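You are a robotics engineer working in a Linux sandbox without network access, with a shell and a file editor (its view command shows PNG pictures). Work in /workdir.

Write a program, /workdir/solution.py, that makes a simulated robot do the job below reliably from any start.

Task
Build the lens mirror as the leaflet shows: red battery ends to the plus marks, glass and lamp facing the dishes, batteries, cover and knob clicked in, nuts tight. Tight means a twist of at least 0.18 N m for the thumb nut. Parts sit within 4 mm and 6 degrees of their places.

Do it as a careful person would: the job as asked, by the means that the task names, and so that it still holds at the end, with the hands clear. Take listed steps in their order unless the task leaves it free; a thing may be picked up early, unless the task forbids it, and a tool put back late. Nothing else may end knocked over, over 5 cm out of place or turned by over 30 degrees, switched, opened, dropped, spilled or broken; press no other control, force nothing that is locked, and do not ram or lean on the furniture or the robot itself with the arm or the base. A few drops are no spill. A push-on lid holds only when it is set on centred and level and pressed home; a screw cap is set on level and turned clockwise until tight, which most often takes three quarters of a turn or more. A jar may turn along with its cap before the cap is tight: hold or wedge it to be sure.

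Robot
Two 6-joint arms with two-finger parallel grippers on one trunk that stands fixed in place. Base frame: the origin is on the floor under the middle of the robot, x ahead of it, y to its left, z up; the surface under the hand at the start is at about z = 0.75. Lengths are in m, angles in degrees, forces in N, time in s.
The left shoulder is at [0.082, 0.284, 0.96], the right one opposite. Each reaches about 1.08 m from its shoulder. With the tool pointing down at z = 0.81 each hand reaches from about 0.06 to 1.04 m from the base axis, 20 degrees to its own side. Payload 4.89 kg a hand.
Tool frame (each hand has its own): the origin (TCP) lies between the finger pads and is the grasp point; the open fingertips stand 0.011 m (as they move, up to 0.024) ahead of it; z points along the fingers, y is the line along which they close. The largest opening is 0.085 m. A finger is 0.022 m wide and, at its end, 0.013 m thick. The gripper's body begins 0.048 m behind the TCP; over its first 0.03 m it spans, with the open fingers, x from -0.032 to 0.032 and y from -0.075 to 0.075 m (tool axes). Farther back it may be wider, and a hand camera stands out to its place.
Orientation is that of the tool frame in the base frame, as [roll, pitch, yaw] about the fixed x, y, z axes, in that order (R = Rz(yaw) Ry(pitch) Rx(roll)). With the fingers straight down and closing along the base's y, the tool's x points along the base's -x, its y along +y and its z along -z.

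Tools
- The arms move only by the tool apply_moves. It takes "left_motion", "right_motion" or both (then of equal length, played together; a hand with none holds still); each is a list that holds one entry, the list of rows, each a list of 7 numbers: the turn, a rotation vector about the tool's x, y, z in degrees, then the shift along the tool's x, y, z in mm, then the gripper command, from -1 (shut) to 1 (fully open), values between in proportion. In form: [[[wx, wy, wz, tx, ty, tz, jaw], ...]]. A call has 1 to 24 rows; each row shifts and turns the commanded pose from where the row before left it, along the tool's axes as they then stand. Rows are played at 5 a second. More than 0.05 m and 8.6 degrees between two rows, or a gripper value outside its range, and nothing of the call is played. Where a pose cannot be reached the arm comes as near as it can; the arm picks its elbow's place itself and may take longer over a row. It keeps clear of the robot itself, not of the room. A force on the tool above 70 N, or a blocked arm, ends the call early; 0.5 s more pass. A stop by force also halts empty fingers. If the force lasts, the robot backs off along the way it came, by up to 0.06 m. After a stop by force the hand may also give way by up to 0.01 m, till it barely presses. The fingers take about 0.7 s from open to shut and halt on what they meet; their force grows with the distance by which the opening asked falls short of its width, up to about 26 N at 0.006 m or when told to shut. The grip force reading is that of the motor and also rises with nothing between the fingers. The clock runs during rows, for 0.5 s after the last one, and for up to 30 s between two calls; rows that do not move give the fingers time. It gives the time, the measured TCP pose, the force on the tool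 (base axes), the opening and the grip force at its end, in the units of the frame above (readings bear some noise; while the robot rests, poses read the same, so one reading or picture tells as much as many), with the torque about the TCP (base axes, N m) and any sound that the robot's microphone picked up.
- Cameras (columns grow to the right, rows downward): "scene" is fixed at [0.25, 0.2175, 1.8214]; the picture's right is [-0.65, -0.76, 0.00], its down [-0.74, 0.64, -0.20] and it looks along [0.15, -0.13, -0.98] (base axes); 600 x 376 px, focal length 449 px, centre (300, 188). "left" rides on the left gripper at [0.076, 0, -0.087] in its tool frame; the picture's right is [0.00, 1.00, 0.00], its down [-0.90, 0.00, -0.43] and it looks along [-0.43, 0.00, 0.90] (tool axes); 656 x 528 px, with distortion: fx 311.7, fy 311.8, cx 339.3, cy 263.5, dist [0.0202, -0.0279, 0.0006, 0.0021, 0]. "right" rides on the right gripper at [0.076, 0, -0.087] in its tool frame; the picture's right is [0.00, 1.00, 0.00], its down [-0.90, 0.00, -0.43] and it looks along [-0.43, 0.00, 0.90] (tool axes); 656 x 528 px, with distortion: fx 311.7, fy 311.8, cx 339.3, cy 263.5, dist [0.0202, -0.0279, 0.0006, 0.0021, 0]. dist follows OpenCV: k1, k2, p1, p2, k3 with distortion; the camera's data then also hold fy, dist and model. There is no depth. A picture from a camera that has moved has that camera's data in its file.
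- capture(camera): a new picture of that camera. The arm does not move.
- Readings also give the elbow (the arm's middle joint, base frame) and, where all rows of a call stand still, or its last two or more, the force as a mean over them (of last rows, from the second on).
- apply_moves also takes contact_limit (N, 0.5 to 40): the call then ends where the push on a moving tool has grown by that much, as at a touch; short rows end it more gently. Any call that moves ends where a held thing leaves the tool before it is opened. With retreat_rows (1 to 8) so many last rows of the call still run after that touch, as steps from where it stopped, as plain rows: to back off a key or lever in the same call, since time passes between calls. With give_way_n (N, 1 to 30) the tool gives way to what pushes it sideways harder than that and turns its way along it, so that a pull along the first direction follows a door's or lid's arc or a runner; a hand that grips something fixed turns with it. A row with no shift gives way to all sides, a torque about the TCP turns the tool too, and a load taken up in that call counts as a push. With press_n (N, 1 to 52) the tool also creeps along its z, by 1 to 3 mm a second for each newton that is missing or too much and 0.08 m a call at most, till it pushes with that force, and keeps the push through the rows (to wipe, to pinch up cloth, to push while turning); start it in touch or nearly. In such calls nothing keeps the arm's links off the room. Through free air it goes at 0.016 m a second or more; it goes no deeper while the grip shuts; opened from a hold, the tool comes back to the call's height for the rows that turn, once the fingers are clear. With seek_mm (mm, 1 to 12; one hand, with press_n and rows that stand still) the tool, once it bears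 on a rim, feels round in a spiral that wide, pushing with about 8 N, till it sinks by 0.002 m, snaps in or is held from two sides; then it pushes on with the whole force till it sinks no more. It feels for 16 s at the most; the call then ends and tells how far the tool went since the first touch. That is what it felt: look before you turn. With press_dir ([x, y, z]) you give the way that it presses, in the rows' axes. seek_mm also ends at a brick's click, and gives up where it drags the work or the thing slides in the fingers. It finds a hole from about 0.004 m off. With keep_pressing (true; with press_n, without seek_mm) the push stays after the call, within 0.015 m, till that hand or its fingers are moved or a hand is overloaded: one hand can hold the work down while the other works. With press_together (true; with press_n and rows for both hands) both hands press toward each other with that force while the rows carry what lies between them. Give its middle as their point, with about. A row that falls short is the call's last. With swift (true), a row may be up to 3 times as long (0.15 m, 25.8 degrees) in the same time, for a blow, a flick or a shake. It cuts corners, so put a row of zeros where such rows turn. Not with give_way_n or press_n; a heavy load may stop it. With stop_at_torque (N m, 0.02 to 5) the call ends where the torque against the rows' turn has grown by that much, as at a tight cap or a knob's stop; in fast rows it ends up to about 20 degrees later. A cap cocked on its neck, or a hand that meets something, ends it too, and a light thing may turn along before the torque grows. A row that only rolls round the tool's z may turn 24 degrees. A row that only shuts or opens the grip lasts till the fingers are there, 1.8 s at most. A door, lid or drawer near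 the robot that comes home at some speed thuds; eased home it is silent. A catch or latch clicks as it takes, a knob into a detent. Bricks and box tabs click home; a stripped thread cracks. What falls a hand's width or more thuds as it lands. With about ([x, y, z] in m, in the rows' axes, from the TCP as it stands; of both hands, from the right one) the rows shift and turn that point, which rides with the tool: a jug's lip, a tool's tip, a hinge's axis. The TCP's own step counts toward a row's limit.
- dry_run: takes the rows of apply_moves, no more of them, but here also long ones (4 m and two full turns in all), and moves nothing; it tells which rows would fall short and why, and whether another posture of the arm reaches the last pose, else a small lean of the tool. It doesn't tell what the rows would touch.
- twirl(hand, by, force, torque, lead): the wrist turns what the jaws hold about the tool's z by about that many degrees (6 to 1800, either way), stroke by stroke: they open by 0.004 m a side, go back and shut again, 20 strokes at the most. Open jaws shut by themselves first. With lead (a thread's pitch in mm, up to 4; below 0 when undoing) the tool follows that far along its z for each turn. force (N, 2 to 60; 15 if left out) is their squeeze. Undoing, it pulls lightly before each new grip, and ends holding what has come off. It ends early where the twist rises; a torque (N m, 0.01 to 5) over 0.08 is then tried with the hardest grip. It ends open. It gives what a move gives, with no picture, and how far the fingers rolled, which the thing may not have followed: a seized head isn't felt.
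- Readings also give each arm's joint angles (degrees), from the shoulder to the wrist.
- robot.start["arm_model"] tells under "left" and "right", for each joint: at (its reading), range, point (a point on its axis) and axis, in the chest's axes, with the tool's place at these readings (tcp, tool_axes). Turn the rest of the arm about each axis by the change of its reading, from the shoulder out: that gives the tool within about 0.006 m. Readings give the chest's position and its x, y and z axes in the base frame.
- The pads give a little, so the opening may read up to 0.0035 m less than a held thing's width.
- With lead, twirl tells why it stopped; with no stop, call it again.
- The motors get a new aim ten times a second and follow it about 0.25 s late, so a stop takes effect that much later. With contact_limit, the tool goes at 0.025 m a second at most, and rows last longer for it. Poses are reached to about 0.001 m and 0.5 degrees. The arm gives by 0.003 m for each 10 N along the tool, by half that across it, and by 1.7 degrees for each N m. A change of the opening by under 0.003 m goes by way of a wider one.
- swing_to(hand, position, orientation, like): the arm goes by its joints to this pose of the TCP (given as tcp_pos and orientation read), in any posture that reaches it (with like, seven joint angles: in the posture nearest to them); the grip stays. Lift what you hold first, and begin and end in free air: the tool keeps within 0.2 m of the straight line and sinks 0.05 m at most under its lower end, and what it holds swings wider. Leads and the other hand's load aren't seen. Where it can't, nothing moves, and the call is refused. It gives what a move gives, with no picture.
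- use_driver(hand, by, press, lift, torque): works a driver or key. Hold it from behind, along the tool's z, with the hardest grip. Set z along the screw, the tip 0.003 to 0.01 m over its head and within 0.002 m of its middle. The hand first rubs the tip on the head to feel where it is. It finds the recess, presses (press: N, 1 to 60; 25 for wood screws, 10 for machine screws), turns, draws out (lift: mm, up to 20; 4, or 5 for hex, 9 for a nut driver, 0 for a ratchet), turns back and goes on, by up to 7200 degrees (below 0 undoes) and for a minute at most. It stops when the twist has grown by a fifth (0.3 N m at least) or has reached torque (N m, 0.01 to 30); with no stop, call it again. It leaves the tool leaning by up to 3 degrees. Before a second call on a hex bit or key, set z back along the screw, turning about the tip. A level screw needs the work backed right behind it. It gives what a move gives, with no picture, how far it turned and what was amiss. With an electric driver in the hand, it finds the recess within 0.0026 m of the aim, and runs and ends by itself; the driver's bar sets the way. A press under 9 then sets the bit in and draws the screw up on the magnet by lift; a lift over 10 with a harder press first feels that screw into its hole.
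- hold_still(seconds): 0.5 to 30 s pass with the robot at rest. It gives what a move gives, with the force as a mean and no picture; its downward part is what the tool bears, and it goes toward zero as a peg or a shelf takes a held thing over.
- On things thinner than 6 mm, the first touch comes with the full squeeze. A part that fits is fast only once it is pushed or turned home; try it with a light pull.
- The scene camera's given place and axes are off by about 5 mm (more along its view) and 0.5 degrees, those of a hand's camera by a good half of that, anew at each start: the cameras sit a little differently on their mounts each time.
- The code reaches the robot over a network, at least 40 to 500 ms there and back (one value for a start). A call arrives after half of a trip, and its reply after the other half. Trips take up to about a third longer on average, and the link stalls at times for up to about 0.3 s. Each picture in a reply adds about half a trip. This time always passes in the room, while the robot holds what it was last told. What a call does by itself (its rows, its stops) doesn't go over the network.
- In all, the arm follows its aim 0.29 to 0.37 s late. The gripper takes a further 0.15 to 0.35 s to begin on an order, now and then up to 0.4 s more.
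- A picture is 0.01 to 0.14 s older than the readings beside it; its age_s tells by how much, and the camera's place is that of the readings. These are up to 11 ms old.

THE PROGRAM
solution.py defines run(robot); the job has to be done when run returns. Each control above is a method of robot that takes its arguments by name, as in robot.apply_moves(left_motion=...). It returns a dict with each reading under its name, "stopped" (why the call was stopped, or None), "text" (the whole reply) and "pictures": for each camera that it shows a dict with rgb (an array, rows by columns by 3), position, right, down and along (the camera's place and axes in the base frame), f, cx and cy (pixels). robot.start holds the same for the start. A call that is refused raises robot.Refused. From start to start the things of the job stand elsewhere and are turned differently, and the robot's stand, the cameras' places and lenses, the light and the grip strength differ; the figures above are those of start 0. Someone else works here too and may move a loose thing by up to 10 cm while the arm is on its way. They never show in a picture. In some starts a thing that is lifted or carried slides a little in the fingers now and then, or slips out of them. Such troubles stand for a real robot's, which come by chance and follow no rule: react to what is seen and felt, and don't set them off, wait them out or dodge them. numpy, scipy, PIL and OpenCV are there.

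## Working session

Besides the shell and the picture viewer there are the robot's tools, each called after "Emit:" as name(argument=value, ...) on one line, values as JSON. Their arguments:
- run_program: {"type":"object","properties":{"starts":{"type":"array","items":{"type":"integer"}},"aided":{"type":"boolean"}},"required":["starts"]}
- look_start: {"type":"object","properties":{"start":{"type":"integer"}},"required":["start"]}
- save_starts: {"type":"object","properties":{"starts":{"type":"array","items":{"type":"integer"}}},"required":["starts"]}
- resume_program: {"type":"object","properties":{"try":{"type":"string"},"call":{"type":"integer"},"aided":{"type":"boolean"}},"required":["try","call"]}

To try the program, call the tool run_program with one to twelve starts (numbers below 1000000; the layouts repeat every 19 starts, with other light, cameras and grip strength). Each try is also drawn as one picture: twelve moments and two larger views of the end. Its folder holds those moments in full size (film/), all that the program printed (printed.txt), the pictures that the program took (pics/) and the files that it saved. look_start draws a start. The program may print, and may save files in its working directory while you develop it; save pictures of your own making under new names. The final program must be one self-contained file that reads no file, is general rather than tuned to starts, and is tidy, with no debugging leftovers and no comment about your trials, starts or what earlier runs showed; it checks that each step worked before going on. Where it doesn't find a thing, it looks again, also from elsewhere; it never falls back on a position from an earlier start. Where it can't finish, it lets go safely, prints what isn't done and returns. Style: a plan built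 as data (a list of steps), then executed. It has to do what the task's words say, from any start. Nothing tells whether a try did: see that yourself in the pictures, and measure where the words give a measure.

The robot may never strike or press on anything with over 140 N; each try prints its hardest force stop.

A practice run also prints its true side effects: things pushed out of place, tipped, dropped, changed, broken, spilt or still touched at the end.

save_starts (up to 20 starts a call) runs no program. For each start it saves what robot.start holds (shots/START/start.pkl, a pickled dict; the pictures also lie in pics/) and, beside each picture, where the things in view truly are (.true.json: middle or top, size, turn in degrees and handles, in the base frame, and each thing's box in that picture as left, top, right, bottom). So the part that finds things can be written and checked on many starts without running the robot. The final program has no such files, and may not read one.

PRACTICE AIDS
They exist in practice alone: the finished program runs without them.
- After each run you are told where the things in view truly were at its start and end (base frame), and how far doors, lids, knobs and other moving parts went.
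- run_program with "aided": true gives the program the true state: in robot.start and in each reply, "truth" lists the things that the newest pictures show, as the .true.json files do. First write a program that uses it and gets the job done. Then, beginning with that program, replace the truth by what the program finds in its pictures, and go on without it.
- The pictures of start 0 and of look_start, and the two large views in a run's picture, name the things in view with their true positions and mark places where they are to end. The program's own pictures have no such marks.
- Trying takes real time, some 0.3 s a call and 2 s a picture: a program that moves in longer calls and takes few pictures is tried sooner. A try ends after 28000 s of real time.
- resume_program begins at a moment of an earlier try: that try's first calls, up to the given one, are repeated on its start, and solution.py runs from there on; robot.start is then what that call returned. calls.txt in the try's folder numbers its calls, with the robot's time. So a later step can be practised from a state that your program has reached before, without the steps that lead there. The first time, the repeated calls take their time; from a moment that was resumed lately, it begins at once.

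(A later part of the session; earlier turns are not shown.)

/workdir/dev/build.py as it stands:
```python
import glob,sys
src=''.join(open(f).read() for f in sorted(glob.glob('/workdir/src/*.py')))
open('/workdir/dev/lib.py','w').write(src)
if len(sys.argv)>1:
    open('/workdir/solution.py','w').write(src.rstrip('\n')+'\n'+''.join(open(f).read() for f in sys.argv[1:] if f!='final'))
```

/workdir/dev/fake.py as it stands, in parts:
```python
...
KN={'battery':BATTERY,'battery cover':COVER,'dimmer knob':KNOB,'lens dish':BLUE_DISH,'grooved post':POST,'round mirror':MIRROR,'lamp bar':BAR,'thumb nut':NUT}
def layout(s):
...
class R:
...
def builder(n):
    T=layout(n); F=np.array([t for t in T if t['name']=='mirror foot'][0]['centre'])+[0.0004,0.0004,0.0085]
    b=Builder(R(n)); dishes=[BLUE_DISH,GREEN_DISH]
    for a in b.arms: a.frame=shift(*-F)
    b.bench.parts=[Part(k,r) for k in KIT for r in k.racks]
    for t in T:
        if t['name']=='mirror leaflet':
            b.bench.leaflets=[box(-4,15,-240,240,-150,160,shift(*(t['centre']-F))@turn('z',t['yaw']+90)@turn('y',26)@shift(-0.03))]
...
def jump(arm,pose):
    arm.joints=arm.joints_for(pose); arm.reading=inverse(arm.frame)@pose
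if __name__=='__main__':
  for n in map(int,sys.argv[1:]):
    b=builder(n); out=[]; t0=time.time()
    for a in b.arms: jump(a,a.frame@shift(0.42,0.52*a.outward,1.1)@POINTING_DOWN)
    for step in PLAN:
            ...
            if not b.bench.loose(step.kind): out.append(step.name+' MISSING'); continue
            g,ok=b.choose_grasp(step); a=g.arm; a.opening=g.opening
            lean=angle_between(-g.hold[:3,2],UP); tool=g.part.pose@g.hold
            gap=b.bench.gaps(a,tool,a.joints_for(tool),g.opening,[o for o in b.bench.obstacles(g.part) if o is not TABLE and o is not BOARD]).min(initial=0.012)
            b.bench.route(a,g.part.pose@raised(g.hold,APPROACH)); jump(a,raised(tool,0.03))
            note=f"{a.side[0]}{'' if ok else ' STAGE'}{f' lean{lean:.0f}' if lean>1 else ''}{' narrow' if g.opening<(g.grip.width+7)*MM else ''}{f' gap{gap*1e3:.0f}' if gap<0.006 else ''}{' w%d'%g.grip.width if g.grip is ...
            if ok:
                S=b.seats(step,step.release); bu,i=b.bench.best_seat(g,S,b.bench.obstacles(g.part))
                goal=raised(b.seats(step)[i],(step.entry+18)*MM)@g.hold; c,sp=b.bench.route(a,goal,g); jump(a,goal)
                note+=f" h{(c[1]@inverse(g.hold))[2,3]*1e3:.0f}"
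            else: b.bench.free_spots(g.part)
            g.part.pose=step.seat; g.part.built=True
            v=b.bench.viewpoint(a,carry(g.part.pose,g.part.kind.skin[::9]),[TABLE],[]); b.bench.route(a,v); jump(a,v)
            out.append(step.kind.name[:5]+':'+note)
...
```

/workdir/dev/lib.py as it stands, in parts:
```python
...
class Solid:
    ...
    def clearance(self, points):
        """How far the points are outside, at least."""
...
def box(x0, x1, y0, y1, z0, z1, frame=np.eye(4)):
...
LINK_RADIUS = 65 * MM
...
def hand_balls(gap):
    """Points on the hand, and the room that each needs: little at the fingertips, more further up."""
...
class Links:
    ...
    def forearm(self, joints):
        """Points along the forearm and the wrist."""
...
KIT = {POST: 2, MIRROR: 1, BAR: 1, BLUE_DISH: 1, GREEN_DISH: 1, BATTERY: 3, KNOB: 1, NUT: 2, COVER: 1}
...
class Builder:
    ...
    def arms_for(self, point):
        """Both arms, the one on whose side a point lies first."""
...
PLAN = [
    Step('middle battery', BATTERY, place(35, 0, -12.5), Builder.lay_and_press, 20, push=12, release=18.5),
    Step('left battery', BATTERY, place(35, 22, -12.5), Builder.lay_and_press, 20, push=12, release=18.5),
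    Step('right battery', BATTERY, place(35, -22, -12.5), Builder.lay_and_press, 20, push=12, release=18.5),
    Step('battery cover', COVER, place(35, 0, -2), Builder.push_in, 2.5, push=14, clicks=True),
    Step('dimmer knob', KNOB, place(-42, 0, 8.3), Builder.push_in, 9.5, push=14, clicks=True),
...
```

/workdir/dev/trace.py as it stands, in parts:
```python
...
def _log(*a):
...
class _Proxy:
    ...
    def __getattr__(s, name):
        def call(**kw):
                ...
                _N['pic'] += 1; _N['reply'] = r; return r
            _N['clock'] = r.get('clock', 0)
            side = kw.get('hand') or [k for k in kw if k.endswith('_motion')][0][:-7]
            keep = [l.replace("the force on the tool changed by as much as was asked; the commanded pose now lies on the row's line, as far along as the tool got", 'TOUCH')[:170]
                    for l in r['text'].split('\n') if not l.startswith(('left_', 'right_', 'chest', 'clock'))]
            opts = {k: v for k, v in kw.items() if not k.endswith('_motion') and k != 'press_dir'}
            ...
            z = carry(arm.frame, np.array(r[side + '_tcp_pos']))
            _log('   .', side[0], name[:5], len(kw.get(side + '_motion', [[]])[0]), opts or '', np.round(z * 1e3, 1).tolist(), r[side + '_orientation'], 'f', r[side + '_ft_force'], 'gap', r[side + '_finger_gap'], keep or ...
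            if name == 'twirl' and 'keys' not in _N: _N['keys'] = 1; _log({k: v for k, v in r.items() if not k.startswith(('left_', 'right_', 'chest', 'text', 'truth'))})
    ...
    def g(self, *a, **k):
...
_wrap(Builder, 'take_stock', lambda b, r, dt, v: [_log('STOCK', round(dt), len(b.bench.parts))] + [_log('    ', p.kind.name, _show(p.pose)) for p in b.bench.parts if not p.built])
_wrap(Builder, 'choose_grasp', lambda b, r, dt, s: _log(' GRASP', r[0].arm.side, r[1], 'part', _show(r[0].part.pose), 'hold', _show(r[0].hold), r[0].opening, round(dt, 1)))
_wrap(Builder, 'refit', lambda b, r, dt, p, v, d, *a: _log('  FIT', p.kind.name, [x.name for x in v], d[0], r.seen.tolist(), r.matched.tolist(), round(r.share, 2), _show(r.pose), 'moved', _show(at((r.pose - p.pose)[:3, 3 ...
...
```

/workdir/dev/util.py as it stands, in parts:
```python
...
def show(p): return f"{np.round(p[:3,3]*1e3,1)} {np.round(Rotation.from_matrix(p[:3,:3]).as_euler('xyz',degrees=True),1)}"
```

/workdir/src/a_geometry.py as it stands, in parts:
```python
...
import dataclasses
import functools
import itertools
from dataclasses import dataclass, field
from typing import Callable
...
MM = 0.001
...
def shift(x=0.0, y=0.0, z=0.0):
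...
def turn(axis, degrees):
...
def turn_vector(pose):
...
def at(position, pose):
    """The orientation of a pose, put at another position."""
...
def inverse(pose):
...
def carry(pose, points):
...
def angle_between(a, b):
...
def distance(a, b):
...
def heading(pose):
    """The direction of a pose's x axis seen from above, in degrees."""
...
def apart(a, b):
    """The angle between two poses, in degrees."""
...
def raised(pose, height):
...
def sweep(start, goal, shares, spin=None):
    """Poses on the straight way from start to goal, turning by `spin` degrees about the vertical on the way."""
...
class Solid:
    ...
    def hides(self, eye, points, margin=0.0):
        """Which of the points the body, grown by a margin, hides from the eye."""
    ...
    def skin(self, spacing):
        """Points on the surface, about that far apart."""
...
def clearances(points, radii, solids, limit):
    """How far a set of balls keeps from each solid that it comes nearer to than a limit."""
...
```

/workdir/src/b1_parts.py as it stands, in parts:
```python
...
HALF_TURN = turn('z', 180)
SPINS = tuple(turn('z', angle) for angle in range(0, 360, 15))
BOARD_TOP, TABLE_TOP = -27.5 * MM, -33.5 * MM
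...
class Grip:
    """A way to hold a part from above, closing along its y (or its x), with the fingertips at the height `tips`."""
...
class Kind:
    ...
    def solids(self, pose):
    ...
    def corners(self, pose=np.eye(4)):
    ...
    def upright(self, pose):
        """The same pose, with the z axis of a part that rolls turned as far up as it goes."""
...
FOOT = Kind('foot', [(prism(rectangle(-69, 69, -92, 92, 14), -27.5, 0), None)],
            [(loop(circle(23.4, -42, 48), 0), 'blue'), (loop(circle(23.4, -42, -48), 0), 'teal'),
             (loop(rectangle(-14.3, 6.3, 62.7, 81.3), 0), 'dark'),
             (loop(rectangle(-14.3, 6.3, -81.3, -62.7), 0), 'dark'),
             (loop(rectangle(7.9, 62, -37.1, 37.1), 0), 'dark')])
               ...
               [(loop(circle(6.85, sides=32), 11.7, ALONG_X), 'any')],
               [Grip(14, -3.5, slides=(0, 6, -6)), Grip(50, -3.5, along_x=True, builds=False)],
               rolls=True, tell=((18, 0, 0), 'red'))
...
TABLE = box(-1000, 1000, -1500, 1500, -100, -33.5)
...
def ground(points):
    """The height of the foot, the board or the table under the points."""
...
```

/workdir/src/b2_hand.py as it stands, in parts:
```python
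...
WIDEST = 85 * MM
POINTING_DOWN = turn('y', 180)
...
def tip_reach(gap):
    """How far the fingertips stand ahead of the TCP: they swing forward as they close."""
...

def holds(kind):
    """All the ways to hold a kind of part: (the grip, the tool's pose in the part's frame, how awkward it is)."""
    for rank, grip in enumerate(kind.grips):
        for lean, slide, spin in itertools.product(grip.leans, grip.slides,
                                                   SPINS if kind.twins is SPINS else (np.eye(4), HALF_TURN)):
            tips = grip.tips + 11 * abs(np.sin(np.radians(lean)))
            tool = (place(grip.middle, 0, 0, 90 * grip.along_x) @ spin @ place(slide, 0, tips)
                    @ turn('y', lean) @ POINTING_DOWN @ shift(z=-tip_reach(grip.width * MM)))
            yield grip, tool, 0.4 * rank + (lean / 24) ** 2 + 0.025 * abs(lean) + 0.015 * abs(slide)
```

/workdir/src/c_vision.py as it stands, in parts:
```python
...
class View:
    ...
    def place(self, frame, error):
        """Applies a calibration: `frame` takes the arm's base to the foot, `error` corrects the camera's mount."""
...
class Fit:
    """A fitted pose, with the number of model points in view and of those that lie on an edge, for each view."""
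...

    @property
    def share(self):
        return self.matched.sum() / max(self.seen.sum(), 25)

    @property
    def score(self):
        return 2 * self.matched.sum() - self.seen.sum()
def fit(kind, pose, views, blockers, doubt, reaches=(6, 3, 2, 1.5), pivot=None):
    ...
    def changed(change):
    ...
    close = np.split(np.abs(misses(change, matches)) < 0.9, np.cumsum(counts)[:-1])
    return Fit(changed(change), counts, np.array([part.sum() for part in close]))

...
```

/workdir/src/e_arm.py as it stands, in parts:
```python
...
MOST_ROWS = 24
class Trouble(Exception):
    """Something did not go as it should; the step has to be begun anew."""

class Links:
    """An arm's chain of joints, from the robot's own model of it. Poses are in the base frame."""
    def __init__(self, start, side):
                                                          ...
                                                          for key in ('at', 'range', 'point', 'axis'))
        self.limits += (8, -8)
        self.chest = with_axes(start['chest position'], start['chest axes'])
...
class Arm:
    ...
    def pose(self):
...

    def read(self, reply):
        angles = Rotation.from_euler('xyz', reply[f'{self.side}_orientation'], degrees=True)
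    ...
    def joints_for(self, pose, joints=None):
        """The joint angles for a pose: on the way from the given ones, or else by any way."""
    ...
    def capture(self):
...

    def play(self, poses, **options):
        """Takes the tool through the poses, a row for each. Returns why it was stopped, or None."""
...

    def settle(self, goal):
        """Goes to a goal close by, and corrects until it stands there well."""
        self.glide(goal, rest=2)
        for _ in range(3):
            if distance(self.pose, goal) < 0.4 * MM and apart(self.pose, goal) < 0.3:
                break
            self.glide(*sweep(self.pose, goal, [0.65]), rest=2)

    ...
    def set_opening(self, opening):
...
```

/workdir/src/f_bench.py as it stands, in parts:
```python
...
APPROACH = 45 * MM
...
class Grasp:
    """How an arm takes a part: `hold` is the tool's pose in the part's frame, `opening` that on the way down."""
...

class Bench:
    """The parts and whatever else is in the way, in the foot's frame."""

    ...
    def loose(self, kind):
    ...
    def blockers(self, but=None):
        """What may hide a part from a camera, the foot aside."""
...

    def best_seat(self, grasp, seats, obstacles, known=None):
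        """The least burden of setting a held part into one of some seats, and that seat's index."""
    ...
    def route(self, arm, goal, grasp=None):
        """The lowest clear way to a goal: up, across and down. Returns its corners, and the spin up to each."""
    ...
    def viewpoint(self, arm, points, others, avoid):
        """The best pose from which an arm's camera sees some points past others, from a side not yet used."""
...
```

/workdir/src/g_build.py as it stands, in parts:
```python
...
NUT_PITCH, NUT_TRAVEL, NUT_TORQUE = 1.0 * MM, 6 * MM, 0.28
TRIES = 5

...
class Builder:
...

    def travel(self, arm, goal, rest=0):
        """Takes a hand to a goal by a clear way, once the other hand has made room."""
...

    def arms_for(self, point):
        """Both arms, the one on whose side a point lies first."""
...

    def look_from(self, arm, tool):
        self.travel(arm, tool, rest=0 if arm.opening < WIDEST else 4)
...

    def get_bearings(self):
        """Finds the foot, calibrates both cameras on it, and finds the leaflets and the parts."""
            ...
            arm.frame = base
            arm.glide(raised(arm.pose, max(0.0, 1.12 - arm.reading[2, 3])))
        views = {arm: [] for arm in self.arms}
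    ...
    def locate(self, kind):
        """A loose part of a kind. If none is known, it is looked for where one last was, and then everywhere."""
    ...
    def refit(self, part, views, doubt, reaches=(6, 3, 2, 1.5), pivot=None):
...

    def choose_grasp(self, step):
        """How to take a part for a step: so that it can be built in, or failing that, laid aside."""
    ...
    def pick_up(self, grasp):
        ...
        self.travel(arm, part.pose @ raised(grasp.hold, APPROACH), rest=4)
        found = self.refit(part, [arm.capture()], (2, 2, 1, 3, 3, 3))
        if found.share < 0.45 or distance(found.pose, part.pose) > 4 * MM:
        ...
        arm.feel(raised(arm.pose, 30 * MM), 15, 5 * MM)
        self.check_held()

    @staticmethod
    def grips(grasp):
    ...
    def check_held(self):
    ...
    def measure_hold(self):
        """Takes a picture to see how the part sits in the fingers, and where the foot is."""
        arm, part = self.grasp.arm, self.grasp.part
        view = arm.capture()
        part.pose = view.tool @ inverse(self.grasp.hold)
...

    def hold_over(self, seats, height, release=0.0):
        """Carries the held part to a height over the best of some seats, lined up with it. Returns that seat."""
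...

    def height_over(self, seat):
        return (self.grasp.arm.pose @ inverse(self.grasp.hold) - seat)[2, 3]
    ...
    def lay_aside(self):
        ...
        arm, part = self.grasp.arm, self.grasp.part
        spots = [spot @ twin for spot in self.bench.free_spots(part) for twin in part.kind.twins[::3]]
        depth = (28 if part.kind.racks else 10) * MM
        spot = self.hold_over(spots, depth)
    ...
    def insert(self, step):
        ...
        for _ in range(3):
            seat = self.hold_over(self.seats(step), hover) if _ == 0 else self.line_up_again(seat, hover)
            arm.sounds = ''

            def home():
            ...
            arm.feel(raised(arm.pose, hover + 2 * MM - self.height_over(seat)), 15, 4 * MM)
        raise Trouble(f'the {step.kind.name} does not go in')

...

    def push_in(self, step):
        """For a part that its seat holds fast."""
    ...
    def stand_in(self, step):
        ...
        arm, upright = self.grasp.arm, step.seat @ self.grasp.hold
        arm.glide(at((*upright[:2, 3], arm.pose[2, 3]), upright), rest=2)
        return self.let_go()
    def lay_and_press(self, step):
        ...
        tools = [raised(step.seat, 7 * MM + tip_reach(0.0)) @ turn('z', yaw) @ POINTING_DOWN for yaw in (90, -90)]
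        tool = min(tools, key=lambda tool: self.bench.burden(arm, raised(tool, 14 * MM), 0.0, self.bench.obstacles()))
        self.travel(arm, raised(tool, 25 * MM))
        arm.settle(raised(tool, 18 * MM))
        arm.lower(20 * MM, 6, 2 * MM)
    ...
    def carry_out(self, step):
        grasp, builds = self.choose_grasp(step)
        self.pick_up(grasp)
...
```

Emit:
run_program(starts=[0], aided=true)

```text
start 0: the program ran to its end; ended at 3 s after 8 calls; force stops 0; side effects: none; picture: runs/010_start0/film.png
truly, at the start (base frame, m): grooved post middle [0.518, 0.284, 0.853], turned -90.0 degrees; lens dish middle [0.368, -0.33, 0.758], turned -101.0 degrees; grooved post middle [0.518, 0.214, 0.853], turned -90.0 degrees; lens dish middle [0.296, 0.026, 0.762], turned 116.0 degrees; round mirror middle [0.518, -0.183, 0.819], turned -90.0 degrees; lamp bar middle [0.481, -0.277, 0.763], turned 91.0 degrees; battery middle [0.447, 0.398, 0.757], turned -158.0 degrees; battery middle [0.31, 0.116, 0.763], turned 71.0 degrees; battery middle [0.517, 0.003, 0.763], turned -171.0 degrees; thumb nut middle [0.616, 0.028, 0.757], turned 40.0 degrees; thumb nut middle [0.478, 0.221, 0.763], turned -144.0 degrees; battery cover middle [0.358, 0.415, 0.758], turned -132.0 degrees; dimmer knob middle [0.44, -0.201, 0.763], turned -171.0 degrees; mirror leaflet middle [0.807, -0.009, 0.883], turned -95.0 degrees; mirror foot middle [0.423, 0.029, 0.775], turned -90.0 degrees; mirror board middle [0.433, 0.029, 0.766], turned -90.0 degrees
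truly, at the end (base frame, m): grooved post middle [0.518, 0.284, 0.853], turned -90.0 degrees; lens dish middle [0.368, -0.33, 0.758], turned -101.0 degrees; grooved post middle [0.518, 0.214, 0.853], turned -90.0 degrees; lens dish middle [0.296, 0.026, 0.762], turned 116.0 degrees; round mirror middle [0.518, -0.183, 0.819], turned -90.0 degrees; lamp bar middle [0.481, -0.277, 0.763], turned 91.0 degrees; battery middle [0.447, 0.398, 0.757], turned -158.0 degrees; battery middle [0.31, 0.116, 0.763], turned 71.0 degrees; battery middle [0.517, 0.003, 0.763], turned -171.0 degrees; thumb nut middle [0.616, 0.028, 0.757], turned 40.0 degrees; thumb nut middle [0.478, 0.221, 0.763], turned -144.0 degrees; battery cover middle [0.358, 0.415, 0.758], turned -132.0 degrees; dimmer knob middle [0.44, -0.201, 0.763], turned -171.0 degrees; mirror leaflet middle [0.807, -0.009, 0.883], turned -95.0 degrees; mirror foot middle [0.423, 0.029, 0.775], turned -90.0 degrees; mirror board middle [0.433, 0.029, 0.766], turned -90.0 degrees
s in reach', 'every row is in reach': '', 'pictures': {}} []
{'stopped': None, 'text': 'right hand would fall short: row 2 (row 2: joint 3 at its end (1 is at the shoulder); short by 0.024 m and 0.0 degrees; another posture of the arm reaches the last pose)', 'right hand would fall short': 'row 2 (row 2: joint 3 at its end (1 is at the shoulder); short by 0.024 m and 0.0 degrees; another posture of the arm reaches the last pose)', 'pictures': {}} []
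{'stopped': None, 'text': 'right hand would fall short: row 3 (row 3: joint 6 at its end (1 is at the shoulder); short by 0.002 m and 103.0 degrees; another posture of the arm reaches the last pose)', 'right hand would fall short': 'row 3 (row 3: joint 6 at its end (1 is at the shoulder); short by 0.002 m and 103.0 degrees; another posture of the arm reaches the last pose)', 'pictures': {}} []
{'stopped': None, 'text': "left hand would fall short: row 2 (row 2: the arm would meet the robot's body; short by 0.099 m and 0.0 degrees; no clear posture reaches the last pose from here; it does with the tool turned by [0.0, 15.0, 0.0] degrees about the base axes)", 'left hand would fall short': "row 2 (row 2: the arm would meet the robot's body; short by 0.099 m and 0.0 degrees; no clear posture reaches the last pose from here; it does with the tool turned by [0.0, 15.0, 0.0] degrees about the base axes)", 'pictures': {}} []
{'stopped': None, 'text': "left hand would fall short: row 2 (row 2: the arm would meet the robot's body; short by 0.142 m and 0.0 degrees; no clear posture reaches the last pose from here; it does with the tool turned by [15.0, 0.0, 0.0] degrees about the base axes)", 'left hand would fall short': "row 2 (row 2: the arm would meet the robot's body; short by 0.142 m and 0.0 degrees; no clear posture reaches the last pose from here; it does with the tool turned by [15.0, 0.0, 0.0] degrees about the base axes)", 'pictures': {}} []
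{'stopped': None, 'text': 'every row is in reach', 'every row is in reach': '', 'pictures': {}} []
{'stopped': None, 'text': 'every row is in reach', 'every row is in reach': '', 'pictures': {}} []
{'stopped': None, 'text': "left hand would fall short: row 2 (row 2: the arm would meet the robot's body; short by 0.106 m and 30.0 degrees; no clear posture reaches the last pose from here)", 'left hand would fall short': "row 2 (row 2: the arm would meet the robot's body; short by 0.106 m and 30.0 degrees; no clear posture reaches the last pose from here)", 'pictures': {}} []
```

```bash
cd /workdir/dev && cat > ed.py <<'EOF'
def sub(f,a,b,n=1):
    p='/workdir/src/'+f; s=open(p).read(); assert s.count(a)>=1,(f,a); open(p,'w').write(s.replace(a,b) if n==0 else s.replace(a,b,n))
def between(f,a,b,new):
    """Replaces from the start of a up to (not including) b."""
    p='/workdir/src/'+f; s=open(p).read(); i=s.index(a); j=s.index(b,i+1) if b else len(s); open(p,'w').write(s[:i]+new+s[j:])
EOF
python - <<'EOF'
from ed import *
sub('a_geometry.py','import functools\n','import functools\nimport heapq\n')
sub('b1_parts.py',"Grip(14, -3.5, slides=(0, 6, -6)), Grip(50, -3.5, along_x=True, builds=False)]","Grip(14, -3.5, slides=(0, 6, -6, 12, -12, 18, -18)),\n                Grip(50, -3.5, along_x=True, slides=(0, 6, -6), builds=False)]")
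between('b2_hand.py','def holds(kind):',None,'''def holds(kind):
    """All the ways to hold a kind of part: (the grip, the tool's pose in the part's frame, how awkward it is)."""
    spins = SPINS if kind.twins is SPINS else (np.eye(4), HALF_TURN)
    for rank, grip in enumerate(kind.grips):
        for lean, slide, spin, lift in itertools.product(grip.leans, grip.slides, spins, (0, 1.5)):
            tips = grip.tips + lift + 11 * abs(np.sin(np.radians(lean)))
            tool = (place(grip.middle, 0, 0, 90 * grip.along_x) @ spin @ place(slide, 0, tips)
                    @ turn('y', lean) @ POINTING_DOWN @ shift(z=-tip_reach(grip.width * MM)))
            yield grip, tool, 0.4 * rank + (lean / 24) ** 2 + 0.025 * abs(lean) + 0.02 * abs(slide) + lift


''')
sub('c_vision.py',"    return Fit(changed(change), counts,","    pose = kind.upright(changed(change)) if pivot is pose else changed(change)\n    return Fit(pose, counts,")
between('e_arm.py','    def play(self','    def settle(self','''    def motion(self, start, poses):
        """The argument that takes the tool from a start through some poses, a row for each."""
        jaw = float(np.clip(2 * self.opening / WIDEST - 1, -1, 1))
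        changes = [inverse(a) @ b for a, b in zip([start] + poses, poses)]
        rows = [[*np.degrees(turn_vector(change)).tolist(), *(change[:3, 3] / MM).tolist(), jaw] for change in changes]
        return {f'{self.side}_motion': [rows]}

    def can_follow(self, poses):
        """Asks the robot whether the tool could go through some poses."""
        picks = np.unique(np.linspace(0, len(poses) - 1, MOST_ROWS).round().astype(int))
        return 'fall short' not in self.robot.dry_run(**self.motion(self.pose, [poses[pick] for pick in picks]))['text']

    def play(self, poses, **options):
        """Takes the tool through some poses. Returns why it was stopped or fell short, or None."""
        start = self.pose
        for first in range(0, len(poses), MOST_ROWS):
            batch = poses[first:first + MOST_ROWS]
            reply = self.read(self.robot.apply_moves(**self.motion(start, batch), **options))
            if 'out of reach' in reply['text']:
                raise Trouble(f'the {self.side} hand did not reach its aim')
            if reply['stopped']:
                return reply['stopped']
            start = batch[-1]
        return None

    def glide(self, poses, rest=0):
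        """Goes through free air, and then rests for some rows."""
        stopped = self.play(poses + (poses[-1:] or [self.pose]) * rest)
        if stopped:
            raise Trouble(f'the {self.side} hand was stopped on its way ({stopped})')

    def go_to(self, goal, rest=0):
        self.glide(eased(self.pose, goal), rest)

''')
sub('e_arm.py','self.glide(goal, rest=2)','self.go_to(goal, rest=2)')
sub('e_arm.py','self.glide(*sweep(self.pose, goal, [0.65]), rest=2)','self.glide(sweep(self.pose, goal, [0.65]), rest=2)')
sub('e_arm.py','class Links:','''def eased(start, goal, spin=None):
    """The rows' poses for a straight move through free air that eases in and out."""
    spin = heading(goal @ inverse(start)) if spin is None else spin
    length = max(distance(start, goal) / (45 * MM), (abs(spin) + apart(turn('z', spin) @ start, goal)) / 8)
    count = int(np.ceil(length - 0.002)) + (2 if length > 0.25 else 0)
    paces = np.minimum(np.minimum(np.arange(count) + 1, count - np.arange(count)), 3)
    return sweep(start, goal, np.cumsum(paces) / paces.sum(), spin)


class Links:''')
sub('e_arm.py','self.limits += (8, -8)','self.limits += (5, -5)')

between('f_bench.py','class Bench:','    """The parts and whatever','''def cheapest_first(options):
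    """Sorts pairs of (costs, option) by the sum of the costs, working these out only as far as it has to.

    An option with an infinite cost is left out.
    """
    heap = [(0.0, index, iter(costs), option) for index, (costs, option) in enumerate(options)]
    while heap:
        total, index, costs, option = heapq.heappop(heap)
        cost = next(costs, None)
        if cost is None:
            yield option
        elif np.isfinite(cost):
            heapq.heappush(heap, (total + cost, index, costs, option))


class Bench:
''')
between('f_bench.py','    def best_seat(self',None,'''    def grasps(self, arms, parts, seats=()):
        """The ways to take one of some parts, the best first: such that it can be set into one of the seats, if any."""
        obstacles = {part: self.obstacles(part) for part in parts}
        known = {}

        def burden(grasp, tool, opening):
            key = grasp.arm, grasp.part, opening, (np.round(tool, 4) + 0.0).tobytes()
            if key not in known:
                known[key] = self.burden(grasp.arm, tool, opening, obstacles[grasp.part])
            return known[key]

        def costs(grasp, awkwardness):
            yield awkwardness + max(-5 * grasp.arm.outward * grasp.part.middle()[1], 0.0)
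            for height, weight in ((0.0, 1.0), (APPROACH / 2, 0.1), (APPROACH, 0.1)):
                yield weight * burden(grasp, grasp.part.pose @ raised(grasp.hold, height), grasp.opening)
            if seats:
                yield min(burden(grasp, seat @ grasp.hold, grasp.let_go) for seat in seats)

        options = [(Grasp(arm, part, grip, hold, (grip.width + spare) * MM), awkwardness + narrowness)
                   for part in parts for grip, hold, awkwardness in holds(part.kind) if grip.builds or not seats
                   for arm in arms for spare, narrowness in ((12, 0.0), (6, 1.0))]
        return cheapest_first((costs(*option), option[0]) for option in options)

    def good_seats(self, grasp, seats, release=0.0):
        """Those of some seats over which the fingers can let go of the held part, the best first."""
        obstacles = self.obstacles(grasp.part)
        return cheapest_first(([self.burden(grasp.arm, raised(seat, release) @ grasp.hold, grasp.let_go, obstacles)], seat)
                              for seat in seats)

    def free_spots(self, part):
        """The poses in which a part can be laid aside: its empty racks, or the roomiest spots on the board."""
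        kind = part.kind
        if kind.racks:
            taken = [other.pose for other in self.parts if other is not part]
            return [rack for rack in kind.racks if all(distance(rack, pose) > 15 * MM for pose in taken)]
        others = self.blockers(part) + FOOT.solids(np.eye(4))
        spots = [raised(place(x, y, 0, yaw), BOARD_TOP - kind.corners()[:, 2].min())
                 for x in range(-80, 101, 20) for y in range(-280, 281, 20) for yaw in (0, 90)]
        spots = [spot for spot in spots if (ground(kind.corners(spot)) == BOARD_TOP).all()]

        def room(spot):
            """How far the part would lie from others, and the hand over it from tall ones."""
            points = np.r_[carry(spot, kind.skin), carry(spot, np.array([[0, 0, 0.09]]))]
            gaps = clearances(points, np.r_[np.zeros(len(kind.skin)), 0.06], others, 0.04)
            return gaps.min(initial=0.04) - 0.02 * distance(spot, part.pose)

        return sorted(spots, key=room, reverse=True)[:30:3]

    def routes(self, arm, goal, grasp=None):
        """The clear ways to a goal (up, across and down) as the poses of their rows, the lowest first."""
        start = arm.pose
        obstacles = self.obstacles(grasp and grasp.part)
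        load = carry(inverse(grasp.hold), grasp.part.kind.skin) if grasp else np.zeros((0, 3))
        gap = grasp.grip.width * MM if grasp else arm.opening
        hanging = max(-carry(at(0.0, tool), np.r_[load, [[0, 0, tip_reach(gap)]]])[:, 2].min() for tool in (start, goal))
        lowest = max(start[2, 3], goal[2, 3], hanging + (12 if grasp else 35) * MM)
        spin = heading(goal @ inverse(start))
        for height, spin in itertools.product(lowest + np.arange(0, 0.32, 0.02), (spin, spin - np.copysign(360, spin))):
            first, second = (raised(tool, height - tool[2, 3]) for tool in (start, goal))
            count = int(max(distance(first, second) / (15 * MM), abs(spin) / 8)) + 2
            joints = arm.joints
            for tool in sweep(first, second, np.linspace(0, 1, count), spin):
                joints = arm.joints_for(tool, joints)
                if joints is None or (self.gaps(arm, tool, joints, gap, obstacles, load) < 9 * MM).any():
                    break
            else:
                yield eased(start, first) + eased(first, second, spin) + eased(second, goal)

    def viewpoints(self, arm, points, others, avoid):
        """The poses from which an arm's camera sees some points past others, from a side not yet used; the best first."""
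        obstacles = self.obstacles()
        middle = (points.min(0) + points.max(0)) / 2
        near = 0.17 + 0.7 * np.linalg.norm(np.ptp(points, axis=0))

        def costs(camera, awkwardness):
            yield awkwardness + 5 * sum(max(0.0, 1 - angle_between(camera[:3, 2], view.pose[:3, 2]) / 35) for view in avoid)
            yield 5 * np.any([solid.hides(camera[:3, 3], points) for solid in others], 0).mean()
            yield 5 * self.burden(arm, raised(camera @ inverse(arm.mount), -10 * MM), WIDEST, obstacles)

        options = []
        for yaw, pitch, extra in itertools.product(range(0, 360, 30), (0, 20), (0.0, 0.06, 0.12)):
            camera = turn('z', yaw) @ turn('y', pitch) @ POINTING_DOWN @ arm.mount
            camera = at(middle - (near + extra) * camera[:3, 2], camera)
            options.append((costs(camera, 8 * extra + pitch / 60), camera @ inverse(arm.mount)))
        return cheapest_first(options)


''')

between('g_build.py','    def travel(self','    def arms_for','''    def travel(self, arm, goal, beyond=None, rest=4):
        """Takes a hand to a goal by a clear way, if it has one and could go on to a pose beyond. Returns whether it did."""
        for other in self.arms:
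            if other is not arm and distance(other.pose, other.home) > 0.02:
                self.park(other)
        for poses in itertools.islice(self.bench.routes(arm, goal, self.grasp), 0, 6, 2):
            if arm.can_follow(poses + eased(goal, goal if beyond is None else beyond) + [goal]):
                arm.glide(poses, rest)
                return True
        return False

    def park(self, arm):
        for poses in self.bench.routes(arm, arm.home):
            if arm.can_follow(poses + [arm.home]):
                return arm.glide(poses)
        raise Trouble(f'the {arm.side} hand has no clear way back')

''')
sub('e_arm.py','''    def read(self, reply):''','''    @property
    def home(self):
        """Where the hand waits, out of the other one's way."""
        return self.frame @ shift(0.42, 0.56 * self.outward, 1.1) @ POINTING_DOWN

    def read(self, reply):''')
between('g_build.py','    def look_from(self','    def get_bearings','''    def look_from(self, arm, tools):
        """A list with the picture from the first of some poses that the arm can get to, or with none."""
        for tool in itertools.islice(tools, 12):
            if self.travel(arm, tool, rest=0 if arm.opening < WIDEST else 4):
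                arm.set_opening(WIDEST)
                return [arm.capture()]
        return []

    def look_round(self, arm, looks, frame=np.eye(4)):
        """Pictures from those of some camera places that the arm can get to."""
        views, obstacles = [], self.bench.obstacles()
        for (x, y, z), yaw, pitch in looks:
            tool = turn('z', arm.outward * yaw) @ turn('y', pitch) @ POINTING_DOWN
            tool = frame @ at(np.array([x, arm.outward * y, z]) * MM, tool @ arm.mount) @ inverse(arm.mount)
            tools = (shift(ahead, 0, height) @ tool for ahead in (0.0, 0.05) for height in (0.0, 0.04, 0.08))
            views += self.look_from(arm, (tool for tool in tools if np.isfinite(self.bench.burden(arm, tool, WIDEST, obstacles))))
        return views

    def look_at(self, arm, points, but=(), count=2):
        """Pictures of some points from different sides."""
        others = [solid for part in self.bench.parts if part not in but for solid in part.solids()]
        views = []
        for _ in range(count):
            views += self.look_from(arm, self.bench.viewpoints(arm, points, others + self.bench.leaflets + [TABLE], views))
        if not views:
            raise Trouble(f'the {arm.side} hand has no room to look')
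        return views

''')
sub('g_build.py','arm.glide(raised(arm.pose, max(0.0, 1.12 - arm.reading[2, 3])))','arm.go_to(raised(arm.pose, max(0.0, 1.12 - arm.reading[2, 3])))')
between('g_build.py','    def choose_grasp(self','        found = self.refit(part, [arm.capture()]','''    def approach(self, step):
        """Brings a hand over a part for a step. Returns the grasp, and whether it can build the part in or only move it."""
        parts = self.locate(step.kind)
        for seats in (self.seats(step, step.release), ()):
            tried = []
            for grasp in self.bench.grasps(self.arms, parts, seats):
                goal = grasp.part.pose @ grasp.hold
                if not any(arm is grasp.arm and distance(goal, other) < 0.03 and apart(goal, other) < 10 for arm, other in tried):
                    tried.append((grasp.arm, goal))
                    grasp.arm.set_opening(grasp.opening)
                    if self.travel(grasp.arm, grasp.part.pose @ raised(grasp.hold, APPROACH), goal):
                        return grasp, bool(seats)
        raise Trouble(f'the fingers have no room at the {step.kind.name}')

    def pick_up(self, grasp):
        arm, part = grasp.arm, grasp.part
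''')
between('g_build.py','    def hold_over(self','    def height_over','''    def carry_over(self, seats, height, release):
        """Carries the held part to a height over the best of some seats. Returns that seat."""
        grasp = self.grasp
        for seat in self.bench.good_seats(grasp, seats, release):
            if self.travel(grasp.arm, raised(seat, height) @ grasp.hold, raised(seat, release) @ grasp.hold):
                self.measure_hold()
                return seat
        raise Trouble(f'the {grasp.part.kind.name} sits awkwardly in the fingers')

    def line_up(self, seat, height):
        """Holds the part exactly at a height over a seat, as it is seen to sit in the fingers."""
        grasp = self.grasp
        for _ in range(4):
            aimed = grasp.hold
            grasp.arm.settle(raised(seat, height) @ aimed)
            self.measure_hold()
            if distance(inverse(aimed), inverse(grasp.hold)) < 1 * MM:
                return grasp.arm.settle(raised(seat, height) @ grasp.hold)
        raise Trouble(f'the {grasp.part.kind.name} does not keep still in the fingers')

    def hold_over(self, seats, height, release=0.0):
        """Carries the held part to a height over the best of some seats, lined up with it. Returns that seat."""
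        seat = self.carry_over(seats, height + 15 * MM, release)
        if next(self.bench.good_seats(self.grasp, [seat], release), None) is None:
            seat = self.carry_over(seats, height + 15 * MM, release)
        self.line_up(seat, height)
        return seat

''')
sub('g_build.py','''        arm, part = self.grasp.arm, self.grasp.part
        view = arm.capture()''','''        self.check_held()
        arm, part = self.grasp.arm, self.grasp.part
        view = arm.capture()''')
sub('g_build.py','''        spots = [spot @ twin for spot in self.bench.free_spots(part) for twin in part.kind.twins[::3]]
''','''        ways = SPINS[::3] if part.kind.twins is SPINS else (np.eye(4), HALF_TURN)
        spots = [spot @ way for spot in self.bench.free_spots(part) for way in ways]
''')
between('g_build.py',"        for _ in range(3):\n            seat = self.hold_over(self.seats(step), hover) if","            arm.sounds = ''",'''        seat = self.hold_over(self.seats(step), hover)
        for _ in range(3):
''')
between('g_build.py',"        raise Trouble(f'the {step.kind.name} does not go in')","    def push_in",'''            self.line_up(seat, hover)
        raise Trouble(f'the {step.kind.name} does not go in')

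''')
sub('g_build.py','arm.glide(at((*upright[:2, 3], arm.pose[2, 3]), upright), rest=2)','arm.go_to(at((*upright[:2, 3], arm.pose[2, 3]), upright), rest=2)')
between('g_build.py',"        tool = min(tools, key=","        arm.settle(raised(tool, 18",'''        tools.sort(key=lambda tool: self.bench.burden(arm, raised(tool, 14 * MM), 0.0, self.bench.obstacles()))
        tool = next((tool for tool in tools if self.travel(arm, raised(tool, 25 * MM), tool, rest=0)), None)
        if tool is None:
            raise Trouble('the fingers have no room to press the battery in')
''')
sub('g_build.py','self.choose_grasp(step)','self.approach(step)')
sub('g_build.py','TRIES = 5','TRIES = 7')
EOF
sed -i "s/_wrap(Builder, 'choose_grasp'/_wrap(Builder, 'approach'/" trace.py
python - <<'EOF'
s=open('/workdir/dev/trace.py').read()
s=s.replace("""            _N['clock'] = r.get('clock', 0)
""","""            if name == 'dry_run':
                if 'fall short' in r['text']: _log('   DRY', r['text'][:160])
                return r
            _N['clock'] = r.get('clock', 0)
""")
s=s.replace("if not l.startswith(('left_', 'right_', 'chest', 'clock'))]","if not l.startswith(('left_', 'right_', 'chest', 'clock')) and 'joints allow' not in l]")
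s=s.replace("'f', r[side + '_ft_force'], 'gap'","'f', r[side + '_ft_force'], 'tz', r[side + '_ft_torque'][2], 'gap'")
open('/workdir/dev/trace.py','w').write(s)
EOF
python - <<'EOF'
s=open('/workdir/dev/fake.py').read()
s=s.replace("F=np.array([t for t in T if t['name']=='mirror foot'][0]['centre'])+[0.0004,0.0004,0.0085]","F=[np.array(t['centre'])+([0.0004,0.0004,0.0085] if t['name']=='mirror foot' else [0.0004-0.01,0.0004,0.0175]) for t in T if t['name'] in('mirror foot','mirror board')][0]")
i=s.index("            g,ok=b.choose_grasp"); j=s.index("            lean=")
s=s[:i]+"""            P=b.bench.loose(step.kind); g=next(b.bench.grasps(b.arms,P,b.seats(step,step.release)),None); ok=bool(g); g=g or next(b.bench.grasps(b.arms,P),None)
            if not g: raise Trouble('no room '+show(P[0].pose))
            a=g.arm; a.opening=g.opening
"""+s[j:]
s=s.replace("b.bench.route(a,g.part.pose@raised(g.hold,APPROACH));","route(b,a,g.part.pose@raised(g.hold,APPROACH));")
s=s.replace("S=b.seats(step,step.release); bu,i=b.bench.best_seat(g,S,b.bench.obstacles(g.part))","S=next(b.bench.good_seats(g,b.seats(step),step.release*MM))")
s=s.replace("raised(b.seats(step)[i],(step.entry+18)*MM)@g.hold; c,sp=b.bench.route(a,goal,g)","raised(S,(step.entry+18)*MM)@g.hold; c=route(b,a,goal,g)")
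s=s.replace("(c[1]@inverse(g.hold))[2,3]*1e3","max((p@inverse(g.hold))[2,3] for p in c)*1e3")
s=s.replace("v=b.bench.viewpoint(a,carry(g.part.pose,g.part.kind.skin[::9]),[TABLE],[]); b.bench.route(a,v)","v=next(b.bench.viewpoints(a,carry(g.part.pose,g.part.kind.skin[::9]),[TABLE],[])); route(b,a,v)")
s=s.replace("if __name__","def route(b,*a):\n    r=next(b.bench.routes(*a),None)\n    if r is None: raise Trouble('no way')\n    return r\nif __name__")
s=s.replace("a.frame@shift(0.42,0.52*a.outward,1.1)@POINTING_DOWN","a.home").replace("    b=builder(n); out=[]","    try: b=builder(n)\n    except IndexError: print(n,'no foot'); continue\n    out=[]")
open('/workdir/dev/fake.py','w').write(s)
EOF
python build.py trace.py && (timeout 550 python fake.py 0 1 2 3 4 5 6 7 8 9 > /workdir/tmp/fakeA.txt 2>&1 & timeout 550 python fake.py 10 11 12 13 14 15 16 17 18 > /workdir/tmp/fakeB.txt 2>&1; wait); cat /workdir/tmp/fakeA.txt /workdir/tmp/fakeB.txt | sed -e 's/| post:l h38 | post:l h18 | mirro:r h231//'
```

```text
0 76 batte:l h26 | batte:l h126 | batte:r narrow gap2 h26 | cover:r lean24 gap6 w30 h119 | knob:r h36 | blue :r h27 | green:r lean12 h26 | post:l h178 | post:l h18 | mirro:r h231 | lamp :r h192 | nut:r h186 | nut:l h186
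1 88 batte:l lean12 h26 | batte:l lean24 gap4 h26 | batte:l STAGE gap5 w50 | cover:l w30 h179 | knob:r lean24 h116 | blue :r h46 | green:r h28  | lamp :r h192 | nut:l h186 | nut:l lean24 h186
2 47 batte:l lean12 h25 | batte:l lean12 h26 | batte:l narrow gap2 h106 | cover:l lean12 h179 | knob:r h36 | blue :r h46 | green:l h46 | post:l h178 | post:l h18 | mirro:r h231 | lamp :r h192 | nut:r h186 | nut:l h186
3 52 batte:l h26 | batte:l h126 | batte:l lean24 h106 | cover:l w30 h99 | knob:r lean12 h36 | blue :r lean12 h66 | green:l h46  | lamp :r h192 | nut:r h186 | nut:l lean12 h186
4 no foot
5 no foot
6 87 batte:l h126 | batte:l h126 | batte:l narrow gap3 h26 | cover:r w30 h19 | knob:r lean24 h96 | blue :l h106 | green:l h47 | post:l h178 | post:l h18 | mirro:r h231 | lamp bar !!no room [ -17.5 -356.3  -26.4] [  0.   0. -94.] | nut:l h186 | nut:l h186
7 37 batte:l h86 | batte:l h126 | batte:l lean12 h186 | cover:l h19 | knob:r h36 | blue :r h47 | green:r lean12 h26 | post:l h178 | post:l h18 | mirro:r h231 | lamp :r h192 | nut:l h186 | nut:l lean12 h186
8 53 batte:l h26 | batte:r h46 | batte:l lean12 h26 | cover:l h78 | knob:r lean12 h36 | blue :r h46 | green:r h127 | post:l h178 | post:l h18 | mirro:r h231 | lamp :r STAGE lean36 narrow gap4 w30 | nut:l h186 | nut:r h186
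9 no foot
10 no foot
11 101 batte:l h26 | batte:r h46 | batte:l lean24 h85 | cover:l h78 | dimmer knob !!no room [ 142.7 -191.4  -21.1] [20.  -4.6 97.2] | blue :r h46 | green:r h26 | post:l h178 | post:l h18 | mirro:r h231 | lamp :r h192 | nut:l h186 | nut:l h186
12 68 batte:l lean12 h31 | batte:l lean12 h126 | right battery !!no room [ 70.6 319.6 -26.5] [ 0.  0. -8.] | cover:l w30 h99 | knob:r h36 | blue :r h46 | green:r h46 | post:l h178 | post:l h18 | mirro:r h231 | lamp :r h192 | nut:l h186 | nut:l lean24 h186
13 47 batte:l h106 | batte:r lean12 h46 | batte:r narrow gap2 h26 | cover:l h179 | knob:r lean12 h36 | blue :r h46 | green:r lean12 h46 | post:l h178 | post:l h18 | mirro:r h231 | lamp :r narrow h192 | nut:l h186 | nut:r h186
14 no foot
15 55 batte:r h46 | batte:l h65 | batte:l lean12 h26 | cover:l lean24 h178 | knob:l lean12 h38 | blue :l h26 | green:r lean12 h26 | post:l h178 | post:l h18 | mirro:r h231 | lamp :r h192 | nut:l h186 | nut:l lean12 h186
16 83 batte:l h26 | batte:l lean12 h25 | batte:l STAGE lean24 w50 | cover:l lean12 h18 | knob:r lean24 h36 | blue :r lean12 h106 | green:r h26 | post:l h178 | post:l h18 | mirro:r h231 | lamp bar !!no room [  18.1 -370.6  -26.4] [ 0.  0. 76.] | nut:r h186 | nut:l h186
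17 no foot
18 no foot
```

```bash
cd /workdir/dev && cat > t_dis.py <<'EOF'
from fake import *
for n in range(19):
    T=layout(n); F=[np.array(t['centre'])+([0,0,0] if t['name']=='mirror foot' else [-0.01,0,0]) for t in T if t['name'] in('mirror foot','mirror board')]
    if not F: print(n,'-'); continue
    F=F[0]; o=[]
    for t in T:
        if t['name'] in KN or t['name'].startswith('mirror'): continue
        c=np.array(t['centre'])-F; s=np.array(t['size']); y=np.radians(t['yaw']); h=abs(np.sin(y))*s[0]/2+abs(np.cos(y))*s[1]/2
        if abs(c[1])-h<0.49: o.append((round((abs(c[1])-h)*1e3)*int(np.sign(c[1])),t['name'],round(c[0]*1e3),round((t['centre'][2]+s[2]/2-0.75)*1e3)))
    print(n,F[:2],sorted(o,key=lambda x:abs(x[0]))[:4])
EOF
python t_dis.py; python mont.py /workdir/tmp/a.png 3 0.72 - /workdir/shots/{4,5,6,9,10,11,14,16,17}/pics/000_scene.png
```

```text
0 [0.423 0.029] []
1 [0.373 0.029] [(459, 'wipes box', 40, 16)]
2 [0.423 0.029] []
3 [0.373 0.029] [(459, 'wipes box', 40, 16)]
4 -
5 -
6 [ 0.473 -0.071] [(459, 'wipes box', 40, 16)]
7 [ 0.473 -0.121] [(459, 'wipes box', 40, 16)]
8 [0.423 0.029] [(-450, 'long peg', 120, 83)]
9 -
10 -
11 [ 0.423 -0.021] [(459, 'wipes box', 40, 16)]
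12 [ 0.573 -0.121] [(459, 'wipes box', 40, 16), (460, 'lens box', -65, 18)]
13 [0.473 0.029] [(-450, 'long peg', 120, 83)]
14 -
15 [0.423 0.029] []
16 [0.523 0.029] [(-450, 'long peg', 120, 83)]
17 -
18 -
```

View /workdir/tmp/a.png

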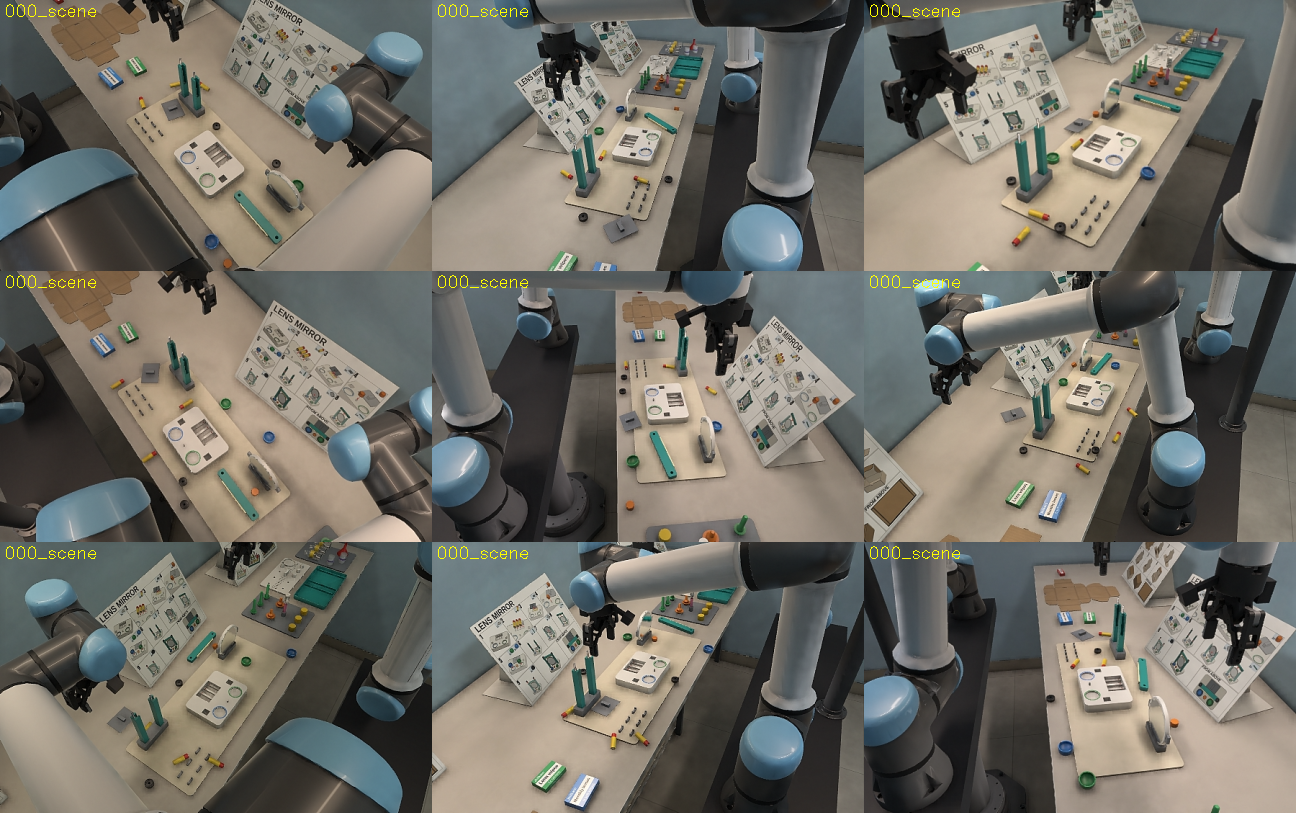

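```bash
cd /workdir/dev && python - <<'EOF'
from ed import *
between('f_bench.py',"            edge = max([420]","        return self.blockers(but) +","""            edge = max([445] + [side * part.middle()[1] / MM + 70 for part in self.parts])
            sides += [box(-250, 400, side * (edge - 25), side * 900, -40, -22), box(-250, 400, side * edge, side * 900, -40, 100)]
""")
EOF
python build.py trace.py; cat > t_why2.py <<'EOF'
from fake import *
import collections
KINDS={k.name:k for k in KIT}
n=int(sys.argv[1]); kind=KINDS[sys.argv[2]]; b=builder(n)
for a in b.arms: jump(a,a.home)
for step in PLAN:
    if step.kind is kind: break
    P=b.bench.loose(step.kind)
    if P: P[0].pose=step.seat; P[0].built=True
print([(np.round(l.low,2),np.round(l.high,2)) for l in b.bench.leaflets])
for part in b.bench.loose(kind):
    g=next(b.bench.grasps(b.arms,[part],b.seats(step,step.release)),None); g2=g or next(b.bench.grasps(b.arms,[part]),None)
    print(show(part.pose), bool(g), g2 and (g2.grip.width, show(g2.hold)))
    if g2: continue
    obs=b.bench.obstacles(part); a=b.arms_for(part.middle())[0]; R=[]
    for grip,hold,cost in holds(kind):
        tool=part.pose@hold; j=a.joints_for(tool)
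        if j is None: continue
        pts,rad=hand_balls(round((grip.width+6)*MM,3)); P=carry(tool,pts); o=[]
        for s in obs:
            c=s.clearance(P)-rad
            if c.min()<0.001: o.append((round(float(c.min())*1e3,1),np.round(s.low*1e3).astype(int).tolist(),np.round(pts[c.argmin()]*1e3).astype(int).tolist()))
        F=carry(a.frame,a.links.forearm(j)); o+=[(round((s.clearance(F).min()-LINK_RADIUS)*1e3),'arm') for s in obs if s.clearance(F).min()<LINK_RADIUS]
        R.append((min([x[0] for x in o],default=1),grip.width,show(hold),o))
    for r in sorted(R,key=lambda r:-r[0])[:5]: print(r[1:])
EOF
(python t_why2.py 11 knob; python t_why2.py 12 battery; python t_why2.py 8 'lamp bar') > /workdir/tmp/w1.txt & (python t_why2.py 6 'lamp bar'; python t_why2.py 16 'lamp bar'; python t_why2.py 16 battery) > /workdir/tmp/w2.txt; wait; cat /workdir/tmp/w[12].txt | cut -c1-230
```

```text
[(array([ 0.18, -0.38, -0.03]), array([0.36, 0.11, 0.26]))]
[ 142.7 -191.4  -21.1] [20.  -4.6 97.2] False None
(22, '[ 2.5  4.3 23.5] [180.  12.  60.]', [(-0.8, [89, -271, -24], [53, -17, -83])])
(22, '[ 2.5  4.3 22. ] [180.  12.  60.]', [(-2.0, [89, -271, -24], [53, -17, -83])])
(22, '[ 0.   0.  21.8] [180.   0.  75.]', [(-4.1, [185, -378, -29], [-53, 19, -82])])
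(22, '[ 0.   0.  20.3] [180.   0.  75.]', [(-4.2, [185, -378, -29], [-53, 19, -82])])
(22, '[ 0.   0.  21.8] [180.   0.  90.]', [(-5.6, [185, -378, -29], [-53, -19, -82])])
[]
[  8.6 330.6 -23.5] [   0.4   -9.1 -100. ] True (14, '[ 5.   0.  22.3] [180. -12. 180.]')
[-35.4 328.6 -23.5] [-1.9 17.3 62.7] True (14, '[-23.    0.   22.3] [180. -12.  -0.]')
[ 70.6 319.6 -26.5] [ 0.  0. -8.] False (50, '[ 0.  14.3 19.7] [-180.  -24.  -90.]')
[(array([ 0.19, -0.37, -0.03]), array([0.47, 0.13, 0.26]))]
[  17.9 -337.3  -26.4] [  0.   0. -81.] True (30, '[ -2.  -34.8  22. ] [-180.   12.  -90.]')
[(array([ 0.23, -0.24, -0.03]), array([0.46, 0.26, 0.26]))]
[ -17.5 -356.3  -26.4] [  0.   0. -94.] True (30, '[-2.  -0.  20.2] [-180.    0.  -90.]')
[]
[  18.1 -370.6  -26.4] [ 0.  0. 76.] True (30, '[-2.  39.4 22.7] [180.  24.  90.]')
[]
[-128.4  284.6  -22.5] [ -0.3   9.2 157. ] True (14, '[-17.    0.   22.3] [180. -12.  -0.]')
[-56.4 324.6 -23.5] [  0.   0. -83.] True (14, '[-6.   0.  20.6] [180.   0. 180.]')
[129.6 278.6 -20.5] [ 0.  0. 78.] True (14, '[15.8 -0.  23. ] [180.  24.  -0.]')
```

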